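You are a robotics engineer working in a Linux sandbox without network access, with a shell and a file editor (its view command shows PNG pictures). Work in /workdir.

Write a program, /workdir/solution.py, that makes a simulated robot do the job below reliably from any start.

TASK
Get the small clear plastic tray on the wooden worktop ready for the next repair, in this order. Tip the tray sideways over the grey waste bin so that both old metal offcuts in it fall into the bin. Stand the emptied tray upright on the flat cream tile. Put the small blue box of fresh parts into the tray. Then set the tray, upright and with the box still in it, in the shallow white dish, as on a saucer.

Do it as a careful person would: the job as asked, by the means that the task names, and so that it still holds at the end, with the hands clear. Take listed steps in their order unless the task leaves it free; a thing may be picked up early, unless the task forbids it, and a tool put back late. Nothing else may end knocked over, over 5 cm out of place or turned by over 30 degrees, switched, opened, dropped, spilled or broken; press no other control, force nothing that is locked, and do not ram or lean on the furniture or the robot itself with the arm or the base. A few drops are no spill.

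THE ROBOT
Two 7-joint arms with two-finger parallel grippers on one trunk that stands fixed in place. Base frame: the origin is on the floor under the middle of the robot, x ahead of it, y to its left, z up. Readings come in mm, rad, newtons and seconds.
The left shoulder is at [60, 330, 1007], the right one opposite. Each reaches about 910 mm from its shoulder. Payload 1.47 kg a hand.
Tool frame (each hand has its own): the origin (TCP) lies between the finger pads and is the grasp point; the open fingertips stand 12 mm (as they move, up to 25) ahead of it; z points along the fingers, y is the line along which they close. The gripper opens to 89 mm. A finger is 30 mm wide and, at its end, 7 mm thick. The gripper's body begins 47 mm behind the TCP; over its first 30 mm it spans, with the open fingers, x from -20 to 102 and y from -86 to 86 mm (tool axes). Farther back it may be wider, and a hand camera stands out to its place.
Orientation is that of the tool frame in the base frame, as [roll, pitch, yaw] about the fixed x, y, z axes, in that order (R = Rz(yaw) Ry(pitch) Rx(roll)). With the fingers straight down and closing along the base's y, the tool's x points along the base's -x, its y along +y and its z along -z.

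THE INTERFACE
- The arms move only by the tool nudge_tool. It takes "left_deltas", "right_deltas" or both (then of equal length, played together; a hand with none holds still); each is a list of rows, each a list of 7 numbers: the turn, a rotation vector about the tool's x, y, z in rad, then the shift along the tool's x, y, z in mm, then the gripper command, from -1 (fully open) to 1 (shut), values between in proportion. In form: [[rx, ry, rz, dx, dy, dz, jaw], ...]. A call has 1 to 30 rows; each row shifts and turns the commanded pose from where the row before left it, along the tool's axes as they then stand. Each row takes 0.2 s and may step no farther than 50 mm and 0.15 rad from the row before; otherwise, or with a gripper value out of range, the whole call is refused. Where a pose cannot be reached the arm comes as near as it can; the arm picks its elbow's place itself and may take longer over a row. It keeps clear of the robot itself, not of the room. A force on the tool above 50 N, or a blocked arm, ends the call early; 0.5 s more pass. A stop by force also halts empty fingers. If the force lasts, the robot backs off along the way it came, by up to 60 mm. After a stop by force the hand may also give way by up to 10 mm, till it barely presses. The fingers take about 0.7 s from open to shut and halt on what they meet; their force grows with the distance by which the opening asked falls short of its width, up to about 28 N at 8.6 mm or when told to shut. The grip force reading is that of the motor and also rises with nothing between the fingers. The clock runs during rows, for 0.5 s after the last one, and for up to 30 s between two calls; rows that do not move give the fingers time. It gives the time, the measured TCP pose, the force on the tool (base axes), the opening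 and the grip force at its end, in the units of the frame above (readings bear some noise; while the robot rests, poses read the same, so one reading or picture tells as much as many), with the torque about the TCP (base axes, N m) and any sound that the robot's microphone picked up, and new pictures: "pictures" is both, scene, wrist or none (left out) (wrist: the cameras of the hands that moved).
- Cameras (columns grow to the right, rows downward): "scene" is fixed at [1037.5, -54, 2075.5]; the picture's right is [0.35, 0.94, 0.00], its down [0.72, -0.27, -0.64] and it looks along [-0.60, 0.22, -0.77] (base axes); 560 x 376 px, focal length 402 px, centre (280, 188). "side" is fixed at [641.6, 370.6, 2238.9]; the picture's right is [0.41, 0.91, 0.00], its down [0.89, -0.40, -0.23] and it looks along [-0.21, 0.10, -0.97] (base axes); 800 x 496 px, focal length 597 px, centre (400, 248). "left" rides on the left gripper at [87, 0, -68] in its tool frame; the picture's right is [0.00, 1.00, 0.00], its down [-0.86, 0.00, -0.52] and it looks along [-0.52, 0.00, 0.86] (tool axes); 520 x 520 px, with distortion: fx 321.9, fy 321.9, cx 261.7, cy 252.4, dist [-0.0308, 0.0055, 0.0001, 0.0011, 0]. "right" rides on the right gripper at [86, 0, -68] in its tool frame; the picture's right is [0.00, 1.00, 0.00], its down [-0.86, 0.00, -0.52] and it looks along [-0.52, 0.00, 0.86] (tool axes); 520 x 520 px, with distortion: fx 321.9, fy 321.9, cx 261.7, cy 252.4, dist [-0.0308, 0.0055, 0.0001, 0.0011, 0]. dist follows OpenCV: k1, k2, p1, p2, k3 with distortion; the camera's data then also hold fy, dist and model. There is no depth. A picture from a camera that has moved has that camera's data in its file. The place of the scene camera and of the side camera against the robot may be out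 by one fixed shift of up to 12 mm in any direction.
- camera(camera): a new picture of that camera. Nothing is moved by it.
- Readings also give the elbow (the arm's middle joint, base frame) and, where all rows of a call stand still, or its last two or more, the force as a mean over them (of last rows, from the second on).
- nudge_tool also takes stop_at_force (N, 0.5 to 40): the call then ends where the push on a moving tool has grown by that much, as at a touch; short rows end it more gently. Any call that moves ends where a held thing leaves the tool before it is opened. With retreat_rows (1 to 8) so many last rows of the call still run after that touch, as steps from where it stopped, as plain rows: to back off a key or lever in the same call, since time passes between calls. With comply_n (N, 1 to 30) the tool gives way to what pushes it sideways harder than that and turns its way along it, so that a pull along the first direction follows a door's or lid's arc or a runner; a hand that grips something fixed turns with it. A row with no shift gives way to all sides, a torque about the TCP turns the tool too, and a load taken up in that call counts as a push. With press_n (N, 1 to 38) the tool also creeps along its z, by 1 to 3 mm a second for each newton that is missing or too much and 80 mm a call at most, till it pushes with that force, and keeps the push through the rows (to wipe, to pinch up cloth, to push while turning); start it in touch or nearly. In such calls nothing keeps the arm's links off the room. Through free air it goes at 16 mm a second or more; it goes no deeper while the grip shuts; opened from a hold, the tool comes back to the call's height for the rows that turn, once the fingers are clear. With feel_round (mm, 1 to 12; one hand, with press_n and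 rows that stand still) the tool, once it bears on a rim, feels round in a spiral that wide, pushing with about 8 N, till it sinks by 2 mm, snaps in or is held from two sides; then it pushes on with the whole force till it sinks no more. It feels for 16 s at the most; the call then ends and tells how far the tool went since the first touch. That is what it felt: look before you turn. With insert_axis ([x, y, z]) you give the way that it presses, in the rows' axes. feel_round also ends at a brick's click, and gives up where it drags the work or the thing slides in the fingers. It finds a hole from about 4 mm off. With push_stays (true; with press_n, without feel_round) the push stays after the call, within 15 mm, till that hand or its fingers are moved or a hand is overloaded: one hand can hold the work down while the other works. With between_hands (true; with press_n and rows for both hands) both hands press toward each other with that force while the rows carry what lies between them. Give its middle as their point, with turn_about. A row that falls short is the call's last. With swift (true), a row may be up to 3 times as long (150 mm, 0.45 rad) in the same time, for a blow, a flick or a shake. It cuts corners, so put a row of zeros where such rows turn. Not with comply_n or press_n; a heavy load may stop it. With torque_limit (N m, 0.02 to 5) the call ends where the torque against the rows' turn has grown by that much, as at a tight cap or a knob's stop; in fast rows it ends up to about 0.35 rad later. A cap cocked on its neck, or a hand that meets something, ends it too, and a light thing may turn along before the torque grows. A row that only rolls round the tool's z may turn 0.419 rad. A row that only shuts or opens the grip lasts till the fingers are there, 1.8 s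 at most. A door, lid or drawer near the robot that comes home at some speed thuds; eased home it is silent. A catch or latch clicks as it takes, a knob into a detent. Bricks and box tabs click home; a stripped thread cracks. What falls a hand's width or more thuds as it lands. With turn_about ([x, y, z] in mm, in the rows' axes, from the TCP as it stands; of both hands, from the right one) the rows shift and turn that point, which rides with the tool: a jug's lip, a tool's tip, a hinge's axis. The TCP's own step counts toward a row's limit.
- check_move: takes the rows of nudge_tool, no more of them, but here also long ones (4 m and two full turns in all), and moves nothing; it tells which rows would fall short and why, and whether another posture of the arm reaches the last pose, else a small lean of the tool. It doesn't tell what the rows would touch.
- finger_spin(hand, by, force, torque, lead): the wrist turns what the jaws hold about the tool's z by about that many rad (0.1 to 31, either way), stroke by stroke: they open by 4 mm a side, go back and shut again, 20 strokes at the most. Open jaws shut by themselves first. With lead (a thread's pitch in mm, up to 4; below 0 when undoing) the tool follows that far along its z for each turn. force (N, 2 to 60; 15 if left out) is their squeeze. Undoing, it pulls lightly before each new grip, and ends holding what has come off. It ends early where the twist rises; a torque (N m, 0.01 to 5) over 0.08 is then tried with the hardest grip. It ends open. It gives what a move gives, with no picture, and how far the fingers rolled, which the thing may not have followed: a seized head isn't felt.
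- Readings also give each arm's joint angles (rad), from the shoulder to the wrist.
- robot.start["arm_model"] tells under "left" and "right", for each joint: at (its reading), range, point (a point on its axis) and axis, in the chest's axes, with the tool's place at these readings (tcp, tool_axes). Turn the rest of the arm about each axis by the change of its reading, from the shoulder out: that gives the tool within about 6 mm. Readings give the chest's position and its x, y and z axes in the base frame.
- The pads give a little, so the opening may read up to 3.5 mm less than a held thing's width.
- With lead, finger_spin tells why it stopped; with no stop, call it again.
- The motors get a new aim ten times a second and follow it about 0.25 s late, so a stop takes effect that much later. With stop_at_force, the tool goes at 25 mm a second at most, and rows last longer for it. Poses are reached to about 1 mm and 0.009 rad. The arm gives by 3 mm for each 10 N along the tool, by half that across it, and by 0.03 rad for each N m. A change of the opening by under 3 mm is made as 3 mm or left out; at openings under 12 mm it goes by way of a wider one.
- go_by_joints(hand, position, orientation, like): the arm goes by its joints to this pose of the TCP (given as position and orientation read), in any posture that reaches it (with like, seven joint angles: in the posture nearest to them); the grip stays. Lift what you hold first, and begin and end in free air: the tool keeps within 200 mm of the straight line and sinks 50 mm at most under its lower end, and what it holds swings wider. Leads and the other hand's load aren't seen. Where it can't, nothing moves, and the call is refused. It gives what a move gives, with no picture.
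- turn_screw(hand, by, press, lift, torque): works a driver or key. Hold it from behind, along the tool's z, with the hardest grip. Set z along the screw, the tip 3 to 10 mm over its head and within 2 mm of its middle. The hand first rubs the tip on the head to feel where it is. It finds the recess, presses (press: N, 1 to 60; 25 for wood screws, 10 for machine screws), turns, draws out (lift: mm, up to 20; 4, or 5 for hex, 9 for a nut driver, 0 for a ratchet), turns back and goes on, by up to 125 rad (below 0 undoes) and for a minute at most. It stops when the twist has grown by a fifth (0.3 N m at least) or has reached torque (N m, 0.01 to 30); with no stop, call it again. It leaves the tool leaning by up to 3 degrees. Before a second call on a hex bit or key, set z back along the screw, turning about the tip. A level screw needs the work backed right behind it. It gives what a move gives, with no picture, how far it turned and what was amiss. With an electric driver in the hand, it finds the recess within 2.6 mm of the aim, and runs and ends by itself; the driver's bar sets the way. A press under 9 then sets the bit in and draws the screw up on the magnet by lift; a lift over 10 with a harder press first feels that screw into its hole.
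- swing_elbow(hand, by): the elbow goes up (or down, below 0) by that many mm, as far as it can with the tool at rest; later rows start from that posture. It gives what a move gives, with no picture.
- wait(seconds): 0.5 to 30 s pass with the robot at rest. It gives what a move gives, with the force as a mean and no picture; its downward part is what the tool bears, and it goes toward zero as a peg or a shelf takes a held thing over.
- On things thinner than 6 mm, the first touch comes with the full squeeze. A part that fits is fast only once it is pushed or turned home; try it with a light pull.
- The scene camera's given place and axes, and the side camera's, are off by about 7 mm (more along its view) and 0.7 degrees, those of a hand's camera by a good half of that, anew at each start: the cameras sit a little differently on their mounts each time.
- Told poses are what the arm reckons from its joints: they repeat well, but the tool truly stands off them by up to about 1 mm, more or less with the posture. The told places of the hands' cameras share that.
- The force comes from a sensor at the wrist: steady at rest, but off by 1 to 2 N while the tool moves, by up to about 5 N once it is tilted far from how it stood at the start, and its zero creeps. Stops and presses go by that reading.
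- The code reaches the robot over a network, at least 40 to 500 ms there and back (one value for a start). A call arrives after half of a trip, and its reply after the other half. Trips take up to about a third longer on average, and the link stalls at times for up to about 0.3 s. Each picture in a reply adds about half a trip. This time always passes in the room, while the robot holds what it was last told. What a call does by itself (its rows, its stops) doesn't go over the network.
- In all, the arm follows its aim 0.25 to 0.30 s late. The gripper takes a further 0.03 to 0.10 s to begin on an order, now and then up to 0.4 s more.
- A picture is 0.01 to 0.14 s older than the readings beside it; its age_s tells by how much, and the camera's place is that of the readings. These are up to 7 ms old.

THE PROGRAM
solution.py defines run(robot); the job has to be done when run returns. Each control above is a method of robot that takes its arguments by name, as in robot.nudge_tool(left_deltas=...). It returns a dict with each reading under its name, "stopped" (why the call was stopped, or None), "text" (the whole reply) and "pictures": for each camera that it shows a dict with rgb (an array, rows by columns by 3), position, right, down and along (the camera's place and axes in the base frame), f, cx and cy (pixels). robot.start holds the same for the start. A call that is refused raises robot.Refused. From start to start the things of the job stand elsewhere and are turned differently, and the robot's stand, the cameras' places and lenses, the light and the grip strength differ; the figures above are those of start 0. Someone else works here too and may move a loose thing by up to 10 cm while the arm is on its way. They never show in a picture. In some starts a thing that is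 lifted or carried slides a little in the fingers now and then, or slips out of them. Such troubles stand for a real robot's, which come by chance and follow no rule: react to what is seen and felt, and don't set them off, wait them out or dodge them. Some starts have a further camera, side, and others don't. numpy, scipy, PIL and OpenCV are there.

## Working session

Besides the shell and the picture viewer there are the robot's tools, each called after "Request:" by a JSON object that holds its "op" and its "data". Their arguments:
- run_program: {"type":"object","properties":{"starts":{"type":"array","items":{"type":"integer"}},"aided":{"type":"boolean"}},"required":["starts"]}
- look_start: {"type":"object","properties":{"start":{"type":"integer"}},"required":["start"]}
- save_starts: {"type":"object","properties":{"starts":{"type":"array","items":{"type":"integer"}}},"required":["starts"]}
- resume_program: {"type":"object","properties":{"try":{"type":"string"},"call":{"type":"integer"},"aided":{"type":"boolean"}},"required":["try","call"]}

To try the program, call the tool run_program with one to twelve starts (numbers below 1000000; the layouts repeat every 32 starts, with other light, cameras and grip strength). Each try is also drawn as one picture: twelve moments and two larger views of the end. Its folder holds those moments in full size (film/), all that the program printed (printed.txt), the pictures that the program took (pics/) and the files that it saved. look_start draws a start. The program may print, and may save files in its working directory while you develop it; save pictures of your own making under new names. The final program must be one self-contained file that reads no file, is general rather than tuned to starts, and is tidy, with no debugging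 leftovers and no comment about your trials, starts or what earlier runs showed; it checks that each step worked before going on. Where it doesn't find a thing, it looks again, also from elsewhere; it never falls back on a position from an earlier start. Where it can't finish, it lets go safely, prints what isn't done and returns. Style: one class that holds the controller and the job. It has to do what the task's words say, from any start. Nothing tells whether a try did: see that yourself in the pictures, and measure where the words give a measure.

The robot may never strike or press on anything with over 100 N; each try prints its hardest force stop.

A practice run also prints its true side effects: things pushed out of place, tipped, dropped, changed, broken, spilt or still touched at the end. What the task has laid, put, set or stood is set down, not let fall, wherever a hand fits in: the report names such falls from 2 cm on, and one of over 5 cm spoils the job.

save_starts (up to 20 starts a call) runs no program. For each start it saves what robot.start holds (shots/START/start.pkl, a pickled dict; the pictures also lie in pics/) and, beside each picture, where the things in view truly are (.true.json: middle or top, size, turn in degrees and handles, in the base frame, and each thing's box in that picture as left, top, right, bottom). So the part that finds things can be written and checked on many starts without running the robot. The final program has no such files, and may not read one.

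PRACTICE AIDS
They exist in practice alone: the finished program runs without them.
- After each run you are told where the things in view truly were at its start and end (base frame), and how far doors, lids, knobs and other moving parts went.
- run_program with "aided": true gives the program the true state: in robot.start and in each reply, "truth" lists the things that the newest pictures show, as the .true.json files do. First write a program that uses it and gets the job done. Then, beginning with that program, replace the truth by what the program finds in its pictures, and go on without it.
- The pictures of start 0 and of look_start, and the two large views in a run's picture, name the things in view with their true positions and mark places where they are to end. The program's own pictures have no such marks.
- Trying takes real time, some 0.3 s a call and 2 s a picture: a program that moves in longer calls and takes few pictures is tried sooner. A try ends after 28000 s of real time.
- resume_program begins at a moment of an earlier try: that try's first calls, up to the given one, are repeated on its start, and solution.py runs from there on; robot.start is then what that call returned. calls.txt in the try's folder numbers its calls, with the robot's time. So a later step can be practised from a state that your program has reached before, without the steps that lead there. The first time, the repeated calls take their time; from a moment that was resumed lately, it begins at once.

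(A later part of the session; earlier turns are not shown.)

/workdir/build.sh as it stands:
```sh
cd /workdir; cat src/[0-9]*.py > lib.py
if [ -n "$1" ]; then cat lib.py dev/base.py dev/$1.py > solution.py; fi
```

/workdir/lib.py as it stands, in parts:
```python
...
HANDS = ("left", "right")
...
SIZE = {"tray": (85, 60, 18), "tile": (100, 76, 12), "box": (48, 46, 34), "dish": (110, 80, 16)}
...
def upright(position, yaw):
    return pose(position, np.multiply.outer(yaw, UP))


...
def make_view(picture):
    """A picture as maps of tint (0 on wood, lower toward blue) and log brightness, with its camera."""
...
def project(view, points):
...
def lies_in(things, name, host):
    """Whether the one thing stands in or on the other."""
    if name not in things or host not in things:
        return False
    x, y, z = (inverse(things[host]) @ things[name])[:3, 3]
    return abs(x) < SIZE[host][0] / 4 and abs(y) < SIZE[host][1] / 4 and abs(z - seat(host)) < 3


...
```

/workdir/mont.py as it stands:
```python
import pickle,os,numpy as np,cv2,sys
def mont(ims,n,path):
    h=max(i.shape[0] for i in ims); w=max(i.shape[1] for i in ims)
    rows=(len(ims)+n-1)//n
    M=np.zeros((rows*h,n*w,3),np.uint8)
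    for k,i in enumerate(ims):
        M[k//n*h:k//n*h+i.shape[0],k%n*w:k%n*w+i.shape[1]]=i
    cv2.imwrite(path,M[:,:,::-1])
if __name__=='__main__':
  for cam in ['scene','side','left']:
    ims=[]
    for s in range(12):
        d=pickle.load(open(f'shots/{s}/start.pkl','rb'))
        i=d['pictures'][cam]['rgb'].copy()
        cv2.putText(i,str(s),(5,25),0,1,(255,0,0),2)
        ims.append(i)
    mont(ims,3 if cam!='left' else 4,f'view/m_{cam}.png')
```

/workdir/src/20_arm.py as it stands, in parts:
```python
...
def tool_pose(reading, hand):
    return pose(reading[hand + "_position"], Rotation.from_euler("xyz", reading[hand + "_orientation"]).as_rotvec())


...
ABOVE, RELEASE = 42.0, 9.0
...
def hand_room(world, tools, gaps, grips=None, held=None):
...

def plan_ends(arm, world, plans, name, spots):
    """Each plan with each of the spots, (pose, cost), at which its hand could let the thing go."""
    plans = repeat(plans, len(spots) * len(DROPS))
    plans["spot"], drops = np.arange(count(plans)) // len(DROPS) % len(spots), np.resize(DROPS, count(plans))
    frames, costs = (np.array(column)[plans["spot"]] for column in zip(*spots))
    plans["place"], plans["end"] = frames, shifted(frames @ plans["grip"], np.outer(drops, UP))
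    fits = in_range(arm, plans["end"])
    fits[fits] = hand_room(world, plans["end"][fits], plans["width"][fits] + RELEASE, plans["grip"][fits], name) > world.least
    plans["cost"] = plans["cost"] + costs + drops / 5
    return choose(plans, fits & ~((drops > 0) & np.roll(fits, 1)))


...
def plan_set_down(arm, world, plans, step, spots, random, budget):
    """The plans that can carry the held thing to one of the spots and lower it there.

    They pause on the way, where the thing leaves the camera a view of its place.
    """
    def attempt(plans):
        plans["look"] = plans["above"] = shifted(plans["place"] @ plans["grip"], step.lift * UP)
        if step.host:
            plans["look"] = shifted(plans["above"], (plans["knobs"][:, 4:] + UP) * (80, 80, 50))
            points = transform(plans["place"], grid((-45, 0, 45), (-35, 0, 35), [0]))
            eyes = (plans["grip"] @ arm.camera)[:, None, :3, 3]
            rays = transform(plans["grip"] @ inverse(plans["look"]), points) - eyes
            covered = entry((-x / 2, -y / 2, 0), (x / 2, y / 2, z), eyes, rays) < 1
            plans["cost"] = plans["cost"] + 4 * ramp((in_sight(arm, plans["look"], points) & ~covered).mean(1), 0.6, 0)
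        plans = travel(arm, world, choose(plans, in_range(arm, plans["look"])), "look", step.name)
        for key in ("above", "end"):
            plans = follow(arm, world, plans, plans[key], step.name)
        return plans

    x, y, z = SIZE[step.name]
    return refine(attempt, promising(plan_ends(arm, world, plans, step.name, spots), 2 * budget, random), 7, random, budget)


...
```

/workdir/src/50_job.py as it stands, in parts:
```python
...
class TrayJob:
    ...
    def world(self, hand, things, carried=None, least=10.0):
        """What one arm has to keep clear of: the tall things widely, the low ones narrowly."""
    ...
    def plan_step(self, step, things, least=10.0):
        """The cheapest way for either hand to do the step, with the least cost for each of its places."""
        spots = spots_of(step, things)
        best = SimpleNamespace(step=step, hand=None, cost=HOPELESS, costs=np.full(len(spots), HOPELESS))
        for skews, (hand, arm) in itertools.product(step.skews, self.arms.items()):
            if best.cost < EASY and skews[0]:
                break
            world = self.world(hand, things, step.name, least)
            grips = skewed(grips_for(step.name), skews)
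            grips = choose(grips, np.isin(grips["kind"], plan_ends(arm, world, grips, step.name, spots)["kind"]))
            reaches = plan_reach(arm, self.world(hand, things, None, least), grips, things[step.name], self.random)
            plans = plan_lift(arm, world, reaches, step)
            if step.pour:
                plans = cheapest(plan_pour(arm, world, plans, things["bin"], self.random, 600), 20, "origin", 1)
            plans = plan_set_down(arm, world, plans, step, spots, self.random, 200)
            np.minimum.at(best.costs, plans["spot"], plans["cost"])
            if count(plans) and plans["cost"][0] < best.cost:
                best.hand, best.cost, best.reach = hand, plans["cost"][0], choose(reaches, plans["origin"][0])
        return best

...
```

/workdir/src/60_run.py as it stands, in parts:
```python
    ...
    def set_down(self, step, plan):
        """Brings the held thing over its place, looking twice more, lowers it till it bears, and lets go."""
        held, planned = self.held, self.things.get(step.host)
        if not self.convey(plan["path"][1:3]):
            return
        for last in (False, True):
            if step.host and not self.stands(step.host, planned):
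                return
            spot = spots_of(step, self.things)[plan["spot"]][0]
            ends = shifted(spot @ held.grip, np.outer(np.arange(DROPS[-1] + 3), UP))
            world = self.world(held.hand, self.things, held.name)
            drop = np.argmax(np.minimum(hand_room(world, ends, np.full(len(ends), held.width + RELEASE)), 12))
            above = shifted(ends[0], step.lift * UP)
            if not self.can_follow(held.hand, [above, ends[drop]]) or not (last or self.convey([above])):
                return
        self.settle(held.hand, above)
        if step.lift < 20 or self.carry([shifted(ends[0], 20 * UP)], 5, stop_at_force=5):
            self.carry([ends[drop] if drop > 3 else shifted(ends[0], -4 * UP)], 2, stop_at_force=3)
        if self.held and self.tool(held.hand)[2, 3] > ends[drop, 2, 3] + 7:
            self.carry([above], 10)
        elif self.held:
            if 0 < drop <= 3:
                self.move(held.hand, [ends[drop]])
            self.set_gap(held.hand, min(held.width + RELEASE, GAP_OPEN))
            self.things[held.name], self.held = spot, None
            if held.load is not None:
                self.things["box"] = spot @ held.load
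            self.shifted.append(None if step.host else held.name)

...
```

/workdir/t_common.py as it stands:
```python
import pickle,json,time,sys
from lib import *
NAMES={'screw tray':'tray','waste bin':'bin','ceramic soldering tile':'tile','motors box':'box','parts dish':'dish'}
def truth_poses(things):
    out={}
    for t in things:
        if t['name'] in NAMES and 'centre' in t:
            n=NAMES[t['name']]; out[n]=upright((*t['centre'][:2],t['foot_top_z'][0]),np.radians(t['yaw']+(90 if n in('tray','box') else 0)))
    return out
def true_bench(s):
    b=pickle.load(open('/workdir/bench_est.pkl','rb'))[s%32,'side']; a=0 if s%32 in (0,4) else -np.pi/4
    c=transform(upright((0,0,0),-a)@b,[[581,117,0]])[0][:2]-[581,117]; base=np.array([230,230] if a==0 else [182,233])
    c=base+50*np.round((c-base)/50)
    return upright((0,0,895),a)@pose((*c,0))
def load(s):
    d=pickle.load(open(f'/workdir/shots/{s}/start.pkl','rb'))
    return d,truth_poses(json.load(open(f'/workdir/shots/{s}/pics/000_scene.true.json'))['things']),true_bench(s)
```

```bash
cd /workdir; cat > d.sh <<'E'
# dev log without the quiet lines
for r in "$@"; do echo "== $r"; grep -vE 'the force on the tool changed|\] (pick_up|pour|set_down)$|dish cost .* None$|held (tray|box|dish) d \[ *-?[012]\.[0-9]* +-?[012]\.[0-9]* +-?[012]\.[0-9]* *\]|  pour c' runs/$r/dev.txt | sed -E 's/ p\[.*F\[[^]]*\]//' | cut -c1-200 | uniq; done
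E
sh d.sh $(cd runs; ls -d 013*)
```

```text
== 013_start0
[6] dish cost 30.0 dish->None l w 3 l 40 s  0 c 4.8
[6] PLAN dish->None l w 3 l 40 s  0 c 4.8 7s
[30] PLAN tray->tile l w60 l 30 s  0 c 4.2 4s
[49]   nudge l n10 t79.3  heard: thud, thud
[68] PLAN box->tray l w48 l 30 s -0 c 2.1 2s
[93] PLAN tray->dish l w60 l 20 s  0 c 3.5 0s
[117]   SLID tray [-3.5 -1.3  8.6] in thing [-0.4  1.3 -9.3] t177.4 since grip 15.1 z936 n2
[126] END [] 189.6
== 013_start10
[6] PLAN tray->tile r w60 l 50 s  0 c 3.5 6s
[26]   nudge r n11 t53.0  heard: thud, thud
[46] PLAN box->tray r w48 l 70 s -0 c 2.6 2s
[75] PLAN tray->dish r w 3 l 40 s -0 c 4.8 0s
[98]   SLID tray [ 1.2 -3.6 -0.3] in thing [ 3.6 -0.7  1. ] t168.4 since grip 18.5 z932 n2
[102] MOVED box [835.1, -77.3, 903.0] y120 -> [833.0, -73.0, 903.0] y121
[105] END [] 179.5
== 013_start11
[5] PLAN tray->tile r w 3 l 50 s  0 c 5.4 5s
[22]   nudge r n10 t37.0  heard: thud, thud
[41] PLAN box->tray r w48 l 60 s -0 c 1.3 2s
[68] PLAN tray->dish r w60 l 40 s  0 c 3.2 1s
[96]   SLID tray [-6.7  0.9  7.3] in thing [-0.5 -0.9 -9.9] t130.6 since grip 12.0 z937 n2
[103] END [] 139.7
== 013_start12
[6] PLAN tray->tile r w 3 l 60 s -0 c 5.6 3s
[21]   SLID tray [0.2 1.6 2. ] in thing [-1.7 -1.9 -0.8] t39.2 since grip 8.3 z1244 n6
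[23]   SLID tray [ 5.5 -2.   1.6] in thing [ 2.  -4.2  3.9] t43.9 since grip 13.0 z1293 n16
[24]   SLID tray [-0.4 -2.7 -0.3] in thing [ 2.7  0.5 -0.2] t47.0 since grip 16.1 z1259 n11
[24]   nudge r n11 t47.0  heard: thud, thud, thud
[26]   held tray d [ 5.  -4.2  1.2] dyaw -24 tilt 129 vs 130 gap 2.7
[27]   SLID tray [-4.3  3.9  1. ] in thing [-3.9  1.3 -4.2] t53.9 since grip 23.0 z1242 n20
[32]   SLID tray [-5.5 -1.1  2.4] in thing [ 1.1  0.7 -6. ] t61.5 since grip 30.6 z1074 n6
[33]   held tray d [-6.4 -1.1  2.9] dyaw -0 tilt 0 vs 0 gap 2.7
[34]   SLID tray [-5.9 -0.4  4.3] in thing [ 0.4 -0.7 -7.2] t63.8 since grip 32.9 z989 n4
[35]   held tray d [-6.9 -1.3  4.5] dyaw 0 tilt 4 vs 0 gap 2.7
[45] PLAN box->tray r w46 l 30 s  0 c 0.7 1s
[59]   SLID box [1.3 1.  3.4] in thing [-2.9  1.  -2.3] t105.4 since grip 3.4 z1076 n7
[60]   held box d [0.8 1.  4.3] dyaw 0 tilt 7 vs 0 gap 44.8
[68]   SLID box [0.5 0.4 3.6] in thing [-2.2  0.4 -2.9] t119.1 since grip 17.1 z962 n2
[72] PLAN tray->dish r w 3 l 40 s -0 c 4.9 1s
[97]   SLID tray [-4.  -1.3  6.9] in thing [ 1.3 -1.4 -7.8] t163.2 since grip 15.1 z942 n2
[101] MOVED box [885.3, -132.3, 903.0] y138 -> [884.0, -127.0, 903.0] y139
[104] END [] 173.6
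== 013_start13
[7] PLAN tray->tile r w60 l 40 s  0 c 3.0 4s
[28]   nudge r n10 t49.3  heard: thud, thud
[34]   SLID tray [-2.6 -0.8  2. ] in thing [-0.7  0.8 -3.2] t60.1 since grip 25.6 z1238 n10
[36]   SLID tray [-2.7  0.1  2.6] in thing [-0.4 -0.1 -3.7] t62.6 since grip 28.1 z1014 n7
[37]   held tray d [-2.5  0.1  4. ] dyaw -0 tilt 7 vs 0 gap 60.1
[43]   SLID tray [-3.3 -0.1  3.1] in thing [-0.5  0.1 -4.5] t72.5 since grip 38.0 z945 n2
[47] PLAN box->tray r w48 l 40 s 11 c 3.1 2s
[54] MOVED box [731.0, 58.0, 895.0] y-54 -> [757.0, 119.0, 895.0] y-51
[57] PLAN box->tray r w48 l 50 s 11 c 4.2 2s
[81] PLAN tray->dish r w60 l 30 s  0 c 2.9 0s
[106]   SLID tray [-5.  -0.   8.8] in thing [  0.    0.  -10.1] t166.2 since grip 13.4 z937 n2
[113] END [] 177.6
== 013_start2
[5] PLAN tray->tile r w 3 l 60 s  0 c 6.8 4s
[23]   nudge r n10 t42.9  heard: thud
[33]   SLID tray [-3.1 -0.1  1.7] in thing [ 0.  -0.1 -3.5] t57.3 since grip 29.8 z979 n4
[34]   held tray d [-3.1 -0.1  1.7] dyaw -0 tilt 2 vs 0 gap 2.7
[43] PLAN box->tray r w46 l 50 s  0 c 1.4 2s
[69] PLAN tray->dish r w 3 l 40 s  0 c 5.1 0s
[85]   SLID tray [-1.2 -0.2  2.4] in thing [-0.2  0.6 -2.6] t134.6 since grip 3.5 z1003 n9
[94]   SLID tray [-2.6  0.   3.1] in thing [ 0.  0. -4.] t146.6 since grip 15.5 z940 n2
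[103] END [] 160.1
== 013_start5
[7] PLAN tray->tile r w60 l 50 s  0 c 4.9 4s
[25]   SLID tray [-2.1  0.8  1.7] in thing [-0.  -0.8 -2.7] t42.1 since grip 8.1 z1236 n12
[28]   nudge r n10 t48.6  heard: thud, thud
[47] PLAN box->tray r w48 l 40 s  0 c 0.6 2s
[72] PLAN tray->dish r w60 l 40 s  0 c 3.3 1s
[96]   SLID tray [-6.7  0.2  7. ] in thing [-0.6 -0.2 -9.7] t136.6 since grip 12.2 z937 n2
[104] END [] 148.1
== 013_start6
[6] dish cost 30.0 dish->None r w 3 l 40 s  0 c 4.9
[6] PLAN dish->None r w 3 l 40 s  0 c 4.9 5s
[34] PLAN tray->tile r w60 l 60 s  0 c 3.4 6s
[53]   nudge r n10 t75.9  heard: thud, thud
[70]   SLID tray [-2.6 -0.5  0.6] in thing [-0.8  0.5 -2.5] t97.3 since grip 34.7 z937 n2
[74] PLAN box->tray r w46 l 40 s  0 c 0.7 2s
[102] PLAN tray->dish r w60 l 40 s  0 c 3.3 0s
[120]   SLID tray [-2.9  0.2  3.9] in thing [ 0.2 -0.2 -4.9] t155.7 since grip 4.4 z970 n4
[121]   held tray d [-3.6  0.2  4.6] dyaw 0 tilt 1 vs 0 gap 59.9
[126]   SLID tray [-3.3 -0.   3.9] in thing [-0.   0.  -5.1] t163.2 since grip 11.9 z937 n2
[133] END [] 171.7
== 013_start7
[6] dish cost 30.0 dish->None r w 3 l 50 s  0 c 5.1
[6] PLAN dish->None r w 3 l 50 s  0 c 5.1 5s
[29] PLAN tray->tile r w 3 l 50 s -0 c 6.3 4s
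[47]   nudge r n10 t85.8  heard: thud, thud
[66] PLAN box->tray r w46 l 40 s  0 c 0.8 2s
[91] PLAN tray->dish r w60 l 40 s  0 c 3.4 0s
[113]   SLID tray [-6.6 -0.4  6.4] in thing [ 0.9 -0.3 -9.2] t192.4 since grip 18.5 z937 n2
[120] END [] 203.8
== 013_start9
[8] PLAN tray->tile r w60 l 60 s  0 c 4.4 5s
[30]   nudge r n10 t57.2  heard: thud, thud
[49] PLAN box->tray r w48 l 40 s -0 c 0.9 2s
[75] PLAN tray->dish r w60 l 40 s  0 c 3.3 0s
[99]   SLID tray [-5.9 -0.1  3.9] in thing [-2.   0.  -6.8] t162.0 since grip 16.8 z936 n2
[103] MOVED tray [886.0, -95.0, 899.0] y2 -> [813.0, -99.0, 1027.0] y2
[103] MOVED box [896.0, -94.2, 903.0] y2 -> [824.0, -98.0, 1031.0] y3
[103] MOVED dish [886.0, -95.0, 895.0] y-178 -> [813.0, -100.0, 1023.0] y-178
[106] END [] 173.3
```

```bash
cd /workdir; cat > t_calls.py <<'E'
from t_common import *
np.set_printoptions(suppress=True,linewidth=200)
r,a,b=sys.argv[1],int(sys.argv[2]),int(sys.argv[3])
log=pickle.load(open(f'runs/{r}/log.pkl','rb'))
for i in range(a,min(b+1,len(log))):
    c,k,rd,n=log[i]; h=k.get('hand') or k.get('camera') or ('left' if 'left_deltas' in k else 'right')
    t=[(x['name'][-4:],x['centre'],x['tilt']) for x in rd.get('truth',[]) if 'centre' in x and 'tilt' in x and x['name'] in('screw tray','parts dish','motors box')]
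    print(i,c[:5],len(k.get(h+'_deltas',[])),rd.get(h+'_position'),rd.get(h+'_finger_gap'),rd.get(h+'_gripper_force'),rd.get(h+'_ft_force'),(rd['stopped'] or '')[:50],t)
E
python t_calls.py 013_start9 93 103; python t_calls.py 013_start5 92 99;python t_calls.py 013_start10 94 101
```

```text
93 camer 0 None None None None  [('tray', [887.0, -94.0, 951.0], 0), (' box', [897.0, -92.0, 963.0], 0), ('dish', [886.0, -95.0, 903.0], 0)]
94 nudge 2 [873.3, -95.5, 968.6] 60.0 28.2 [0.0, -0.4, 0.5]  [('tray', [885.0, -95.0, 949.0], 0), (' box', [896.0, -93.0, 961.0], 0), ('dish', [886.0, -95.0, 903.0], 0)]
95 nudge 2 [873.5, -96.2, 970.3] 60.0 27.9 [0.0, -0.7, 0.7]  [('tray', [886.0, -96.0, 951.0], 0), (' box', [896.0, -94.0, 963.0], 0), ('dish', [886.0, -95.0, 903.0], 0)]
96 nudge 2 [873.7, -96.4, 968.6] 60.0 27.7 [0.1, -0.6, 0.7]  [('tray', [886.0, -96.0, 950.0], 0), (' box', [896.0, -94.0, 962.0], 0), ('dish', [886.0, -95.0, 903.0], 0)]
97 nudge 6 [873.6, -95.1, 947.7] 60.0 27.8 [-0.2, -0.7, 0.8]  [('tray', [886.0, -95.0, 928.0], 0), (' box', [896.0, -93.0, 940.0], 0), ('dish', [886.0, -95.0, 903.0], 0)]
98 nudge 7 [873.9, -95.8, 936.4] 60.0 27.5 [0.0, -0.7, 1.2]  [('tray', [886.0, -95.0, 917.0], 0), (' box', [896.0, -93.0, 929.0], 0), ('dish', [886.0, -95.0, 903.0], 0)]
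99 nudge 2 [873.9, -95.8, 936.2] 69.5 0.1 [0.2, -0.7, 0.5]  [('tray', [884.0, -95.0, 910.0], 0), (' box', [894.0, -94.0, 922.0], 0), ('dish', [884.0, -95.0, 905.0], 0)]
100 nudge 6 [873.9, -96.1, 978.1] 69.5 0.1 [0.1, -0.9, 0.3]  [('tray', [884.0, -96.0, 952.0], 1), (' box', [895.0, -94.0, 964.0], 1), ('dish', [884.0, -96.0, 947.0], 1)]
101 nudge 5 [802.7, -100.2, 1062.6] 69.5 0.2 [0.0, -0.7, 0.2]  [('tray', [813.0, -99.0, 1036.0], 0), (' box', [824.0, -98.0, 1048.0], 0), ('dish', [813.0, -100.0, 1031.0], 0)]
102 camer 0 None None None None  [('tray', [813.0, -99.0, 1036.0], 1), (' box', [824.0, -98.0, 1048.0], 1), ('dish', [813.0, -100.0, 1031.0], 1)]
103 camer 0 None None None None  [('tray', [813.0, -99.0, 1036.0], 1), (' box', [824.0, -98.0, 1048.0], 1), ('dish', [813.0, -100.0, 1031.0], 1)]
92 nudge 2 [852.0, -187.0, 969.2] 60.0 28.0 [0.7, 0.3, 0.3]  [('tray', [863.0, -193.0, 950.0], 1), (' box', [863.0, -191.0, 962.0], 1), ('dish', [863.0, -193.0, 903.0], 0)]
93 nudge 2 [852.0, -186.2, 968.6] 60.0 27.8 [0.5, 0.3, 0.2]  [('tray', [863.0, -192.0, 950.0], 0), (' box', [863.0, -190.0, 962.0], 0), ('dish', [863.0, -193.0, 903.0], 0)]
94 nudge 6 [851.7, -186.9, 947.2] 60.0 27.7 [0.9, 0.2, 0.3]  [('tray', [863.0, -193.0, 928.0], 1), (' box', [862.0, -191.0, 940.0], 1), ('dish', [863.0, -193.0, 903.0], 0)]
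95 nudge 7 [852.1, -185.5, 937.0] 60.0 27.6 [1.0, 0.4, 0.8]  [('tray', [863.0, -191.0, 918.0], 0), (' box', [863.0, -190.0, 930.0], 0), ('dish', [863.0, -193.0, 903.0], 0)]
96 nudge 2 [852.0, -185.6, 936.8] 69.2 0.3 [0.6, 0.1, 0.8]  [('tray', [862.0, -191.0, 908.0], 0), (' box', [862.0, -190.0, 920.0], 0), ('dish', [864.0, -193.0, 903.0], 0)]
97 nudge 6 [852.1, -185.3, 979.5] 69.2 0.1 [0.7, -0.2, 0.7]  [('tray', [862.0, -191.0, 908.0], 0), (' box', [862.0, -190.0, 920.0], 0), ('dish', [864.0, -193.0, 903.0], 0)]
98 nudge 5 [787.4, -156.1, 1063.2] 69.2 0.1 [0.6, -0.2, 0.4]  [('tray', [862.0, -191.0, 908.0], 0), (' box', [862.0, -190.0, 920.0], 0), ('dish', [864.0, -193.0, 903.0], 0)]
99 camer 0 None None None None  [('tray', [862.0, -191.0, 908.0], 0), (' box', [862.0, -190.0, 920.0], 0), ('dish', [864.0, -193.0, 903.0], 0)]
94 nudge 2 [858.5, -122.4, 975.6] 2.9 25.3 [0.0, -0.3, -0.3]  [('tray', [839.0, -87.0, 951.0], 0), (' box', [833.0, -77.0, 963.0], 0), ('dish', [842.0, -91.0, 903.0], 0)]
95 nudge 2 [858.6, -121.3, 975.0] 2.9 25.4 [0.0, -0.4, -0.5]  [('tray', [839.0, -85.0, 950.0], 1), (' box', [834.0, -76.0, 962.0], 1), ('dish', [842.0, -91.0, 903.0], 0)]
96 nudge 6 [859.2, -121.5, 954.2] 2.9 24.8 [0.2, -0.6, -0.5]  [('tray', [839.0, -86.0, 929.0], 0), (' box', [834.0, -76.0, 941.0], 0), ('dish', [842.0, -91.0, 903.0], 0)]
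97 nudge 14 [859.3, -121.6, 932.7] 2.9 24.3 [0.3, -0.5, 2.7]  [('tray', [839.0, -86.0, 908.0], 0), (' box', [834.0, -76.0, 920.0], 0), ('dish', [842.0, -91.0, 903.0], 0)]
98 nudge 2 [859.4, -122.0, 931.9] 12.0 0.1 [0.1, -0.8, 2.7]  [('tray', [838.0, -83.0, 908.0], 0), (' box', [833.0, -73.0, 920.0], 0), ('dish', [842.0, -91.0, 903.0], 0)]
99 nudge 6 [859.0, -121.8, 972.1] 12.0 0.0 [-0.1, -0.5, 0.1]  [('tray', [838.0, -83.0, 908.0], 0), (' box', [833.0, -73.0, 920.0], 0), ('dish', [842.0, -91.0, 903.0], 0)]
100 nudge 5 [798.0, -158.0, 1056.4] 12.0 0.0 [0.3, -0.5, -0.3]  [('tray', [838.0, -83.0, 908.0], 0), (' box', [833.0, -73.0, 920.0], 0), ('dish', [842.0, -91.0, 903.0], 0)]
101 camer 0 None None None None  [('tray', [838.0, -83.0, 908.0], 0), (' box', [833.0, -73.0, 920.0], 0), ('dish', [842.0, -91.0, 903.0], 0)]
```

```bash
cd /workdir
python - <<'E'
p='/workdir/src/20_arm.py'; s=open(p).read()
s=s.replace('''def plan_ends(''','''def room_to_open(world, tools, widths):
    return np.minimum(hand_room(world, tools, widths), hand_room(world, tools, widths + RELEASE))


def plan_ends(''')
s=s.replace('''hand_room(world, plans["end"][fits], plans["width"][fits] + RELEASE, plans["grip"][fits], name) > world.least''','''room_to_open(world, plans["end"][fits], plans["width"][fits]) > world.least''')
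s=s.replace("def plan_ends(arm, world, plans, name, spots)","def plan_ends(arm, world, plans, spots)").replace("plan_ends(arm, world, plans, step.name, spots)","plan_ends(arm, world, plans, spots)")
open(p,'w').write(s)
p='/workdir/src/50_job.py'; s=open(p).read()
s=s.replace("plan_ends(arm, world, grips, step.name, spots)","plan_ends(arm, world, grips, spots)")
open(p,'w').write(s)
p='/workdir/src/60_run.py'; s=open(p).read()
s=s.replace("np.minimum(hand_room(world, ends, np.full(len(ends), held.width + RELEASE)), 12)","np.minimum(room_to_open(world, ends, np.full(len(ends), held.width)), 21)")
open(p,'w').write(s)
E
sh build.sh; cat > t_data.py <<'E'
from t_common import *
import glob,os
np.set_printoptions(suppress=True,linewidth=200,precision=2)
def true_things(raw):
    out={}
    for t in raw:
        if t['name'] in NAMES and 'centre' in t and 'tilt' in t and (t['name']!='motors box' or sorted(t['size'])==[34,46,48]):
            n=NAMES[t['name']]; h=270 if n=='bin' else SIZE[n][2]
            out[n]=SimpleNamespace(frame=upright((*t['centre'][:2],t['centre'][2]-h/2),0 if n=='bin' else np.radians(t['yaw']+(90 if n in('tray','box') else 0))),tilt=t['tilt'],centre=np.array(t['centre']))
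    return out
def pics(run,static=False):
    log=pickle.load(open(f'/workdir/runs/{run}/log.pkl','rb')); rd=log[0][2]; out=[]
    for i,e in enumerate(log):
        if 'left_position' in e[2]: rd=e[2]
        if e[0]=='camera' and (static or e[1]['camera'] in HANDS):
            h=e[1]['camera']; n=e[3]; raw=e[2].get('truth',[])
            out.append(SimpleNamespace(run=run,i=i,hand=h,pic=e[2]['pictures'][h],reading=rd,tool=tool_pose(rd,h) if h in HANDS else None,gap=rd.get(h+'_finger_gap'),true=true_things(raw),raw=raw,phase=n['phase'],things=n['things'],held=n['held'] and SimpleNamespace(**n['held']),bench=n['bench'],emptied=n['emptied'],start=log[0][2]))
    return out
def runs(*pre): return sorted(os.path.basename(r) for p in pre for r in glob.glob(f'/workdir/runs/{p}*') if os.path.exists(r+'/log.pkl'))
def crop(p,centre,r=110,k=2):
    v=make_view(p.pic); c=project(v,[centre])[0]
    M=np.array([[k,0,k*(r-c[0])],[0,k,k*(r-c[1])]],float)
    return cv2.warpAffine(p.pic['rgb'],M,(2*r*k,2*r*k),flags=cv2.INTER_CUBIC),M
E
cat > t_dbg.py <<'E'
from t_data import *
from mont import mont
ims=[]
for r in runs('013')[:10]:
    P=pics(r)
    a=[p for p in P if p.phase=='after' and 'tray' in p.true and p.true['tray'].centre[2]==916 and not lies_in({k:v.frame for k,v in p.true.items()},'box','tray')]
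    b=[p for p in P if p.phase=='after'][-1:]
    for p in a[:1]+b: ims.append(crop(p,p.true['tray'].centre,95)[0])
mont(ims,5,'view/m.png')
E
python t_dbg.py
```

```text
(no output)
```

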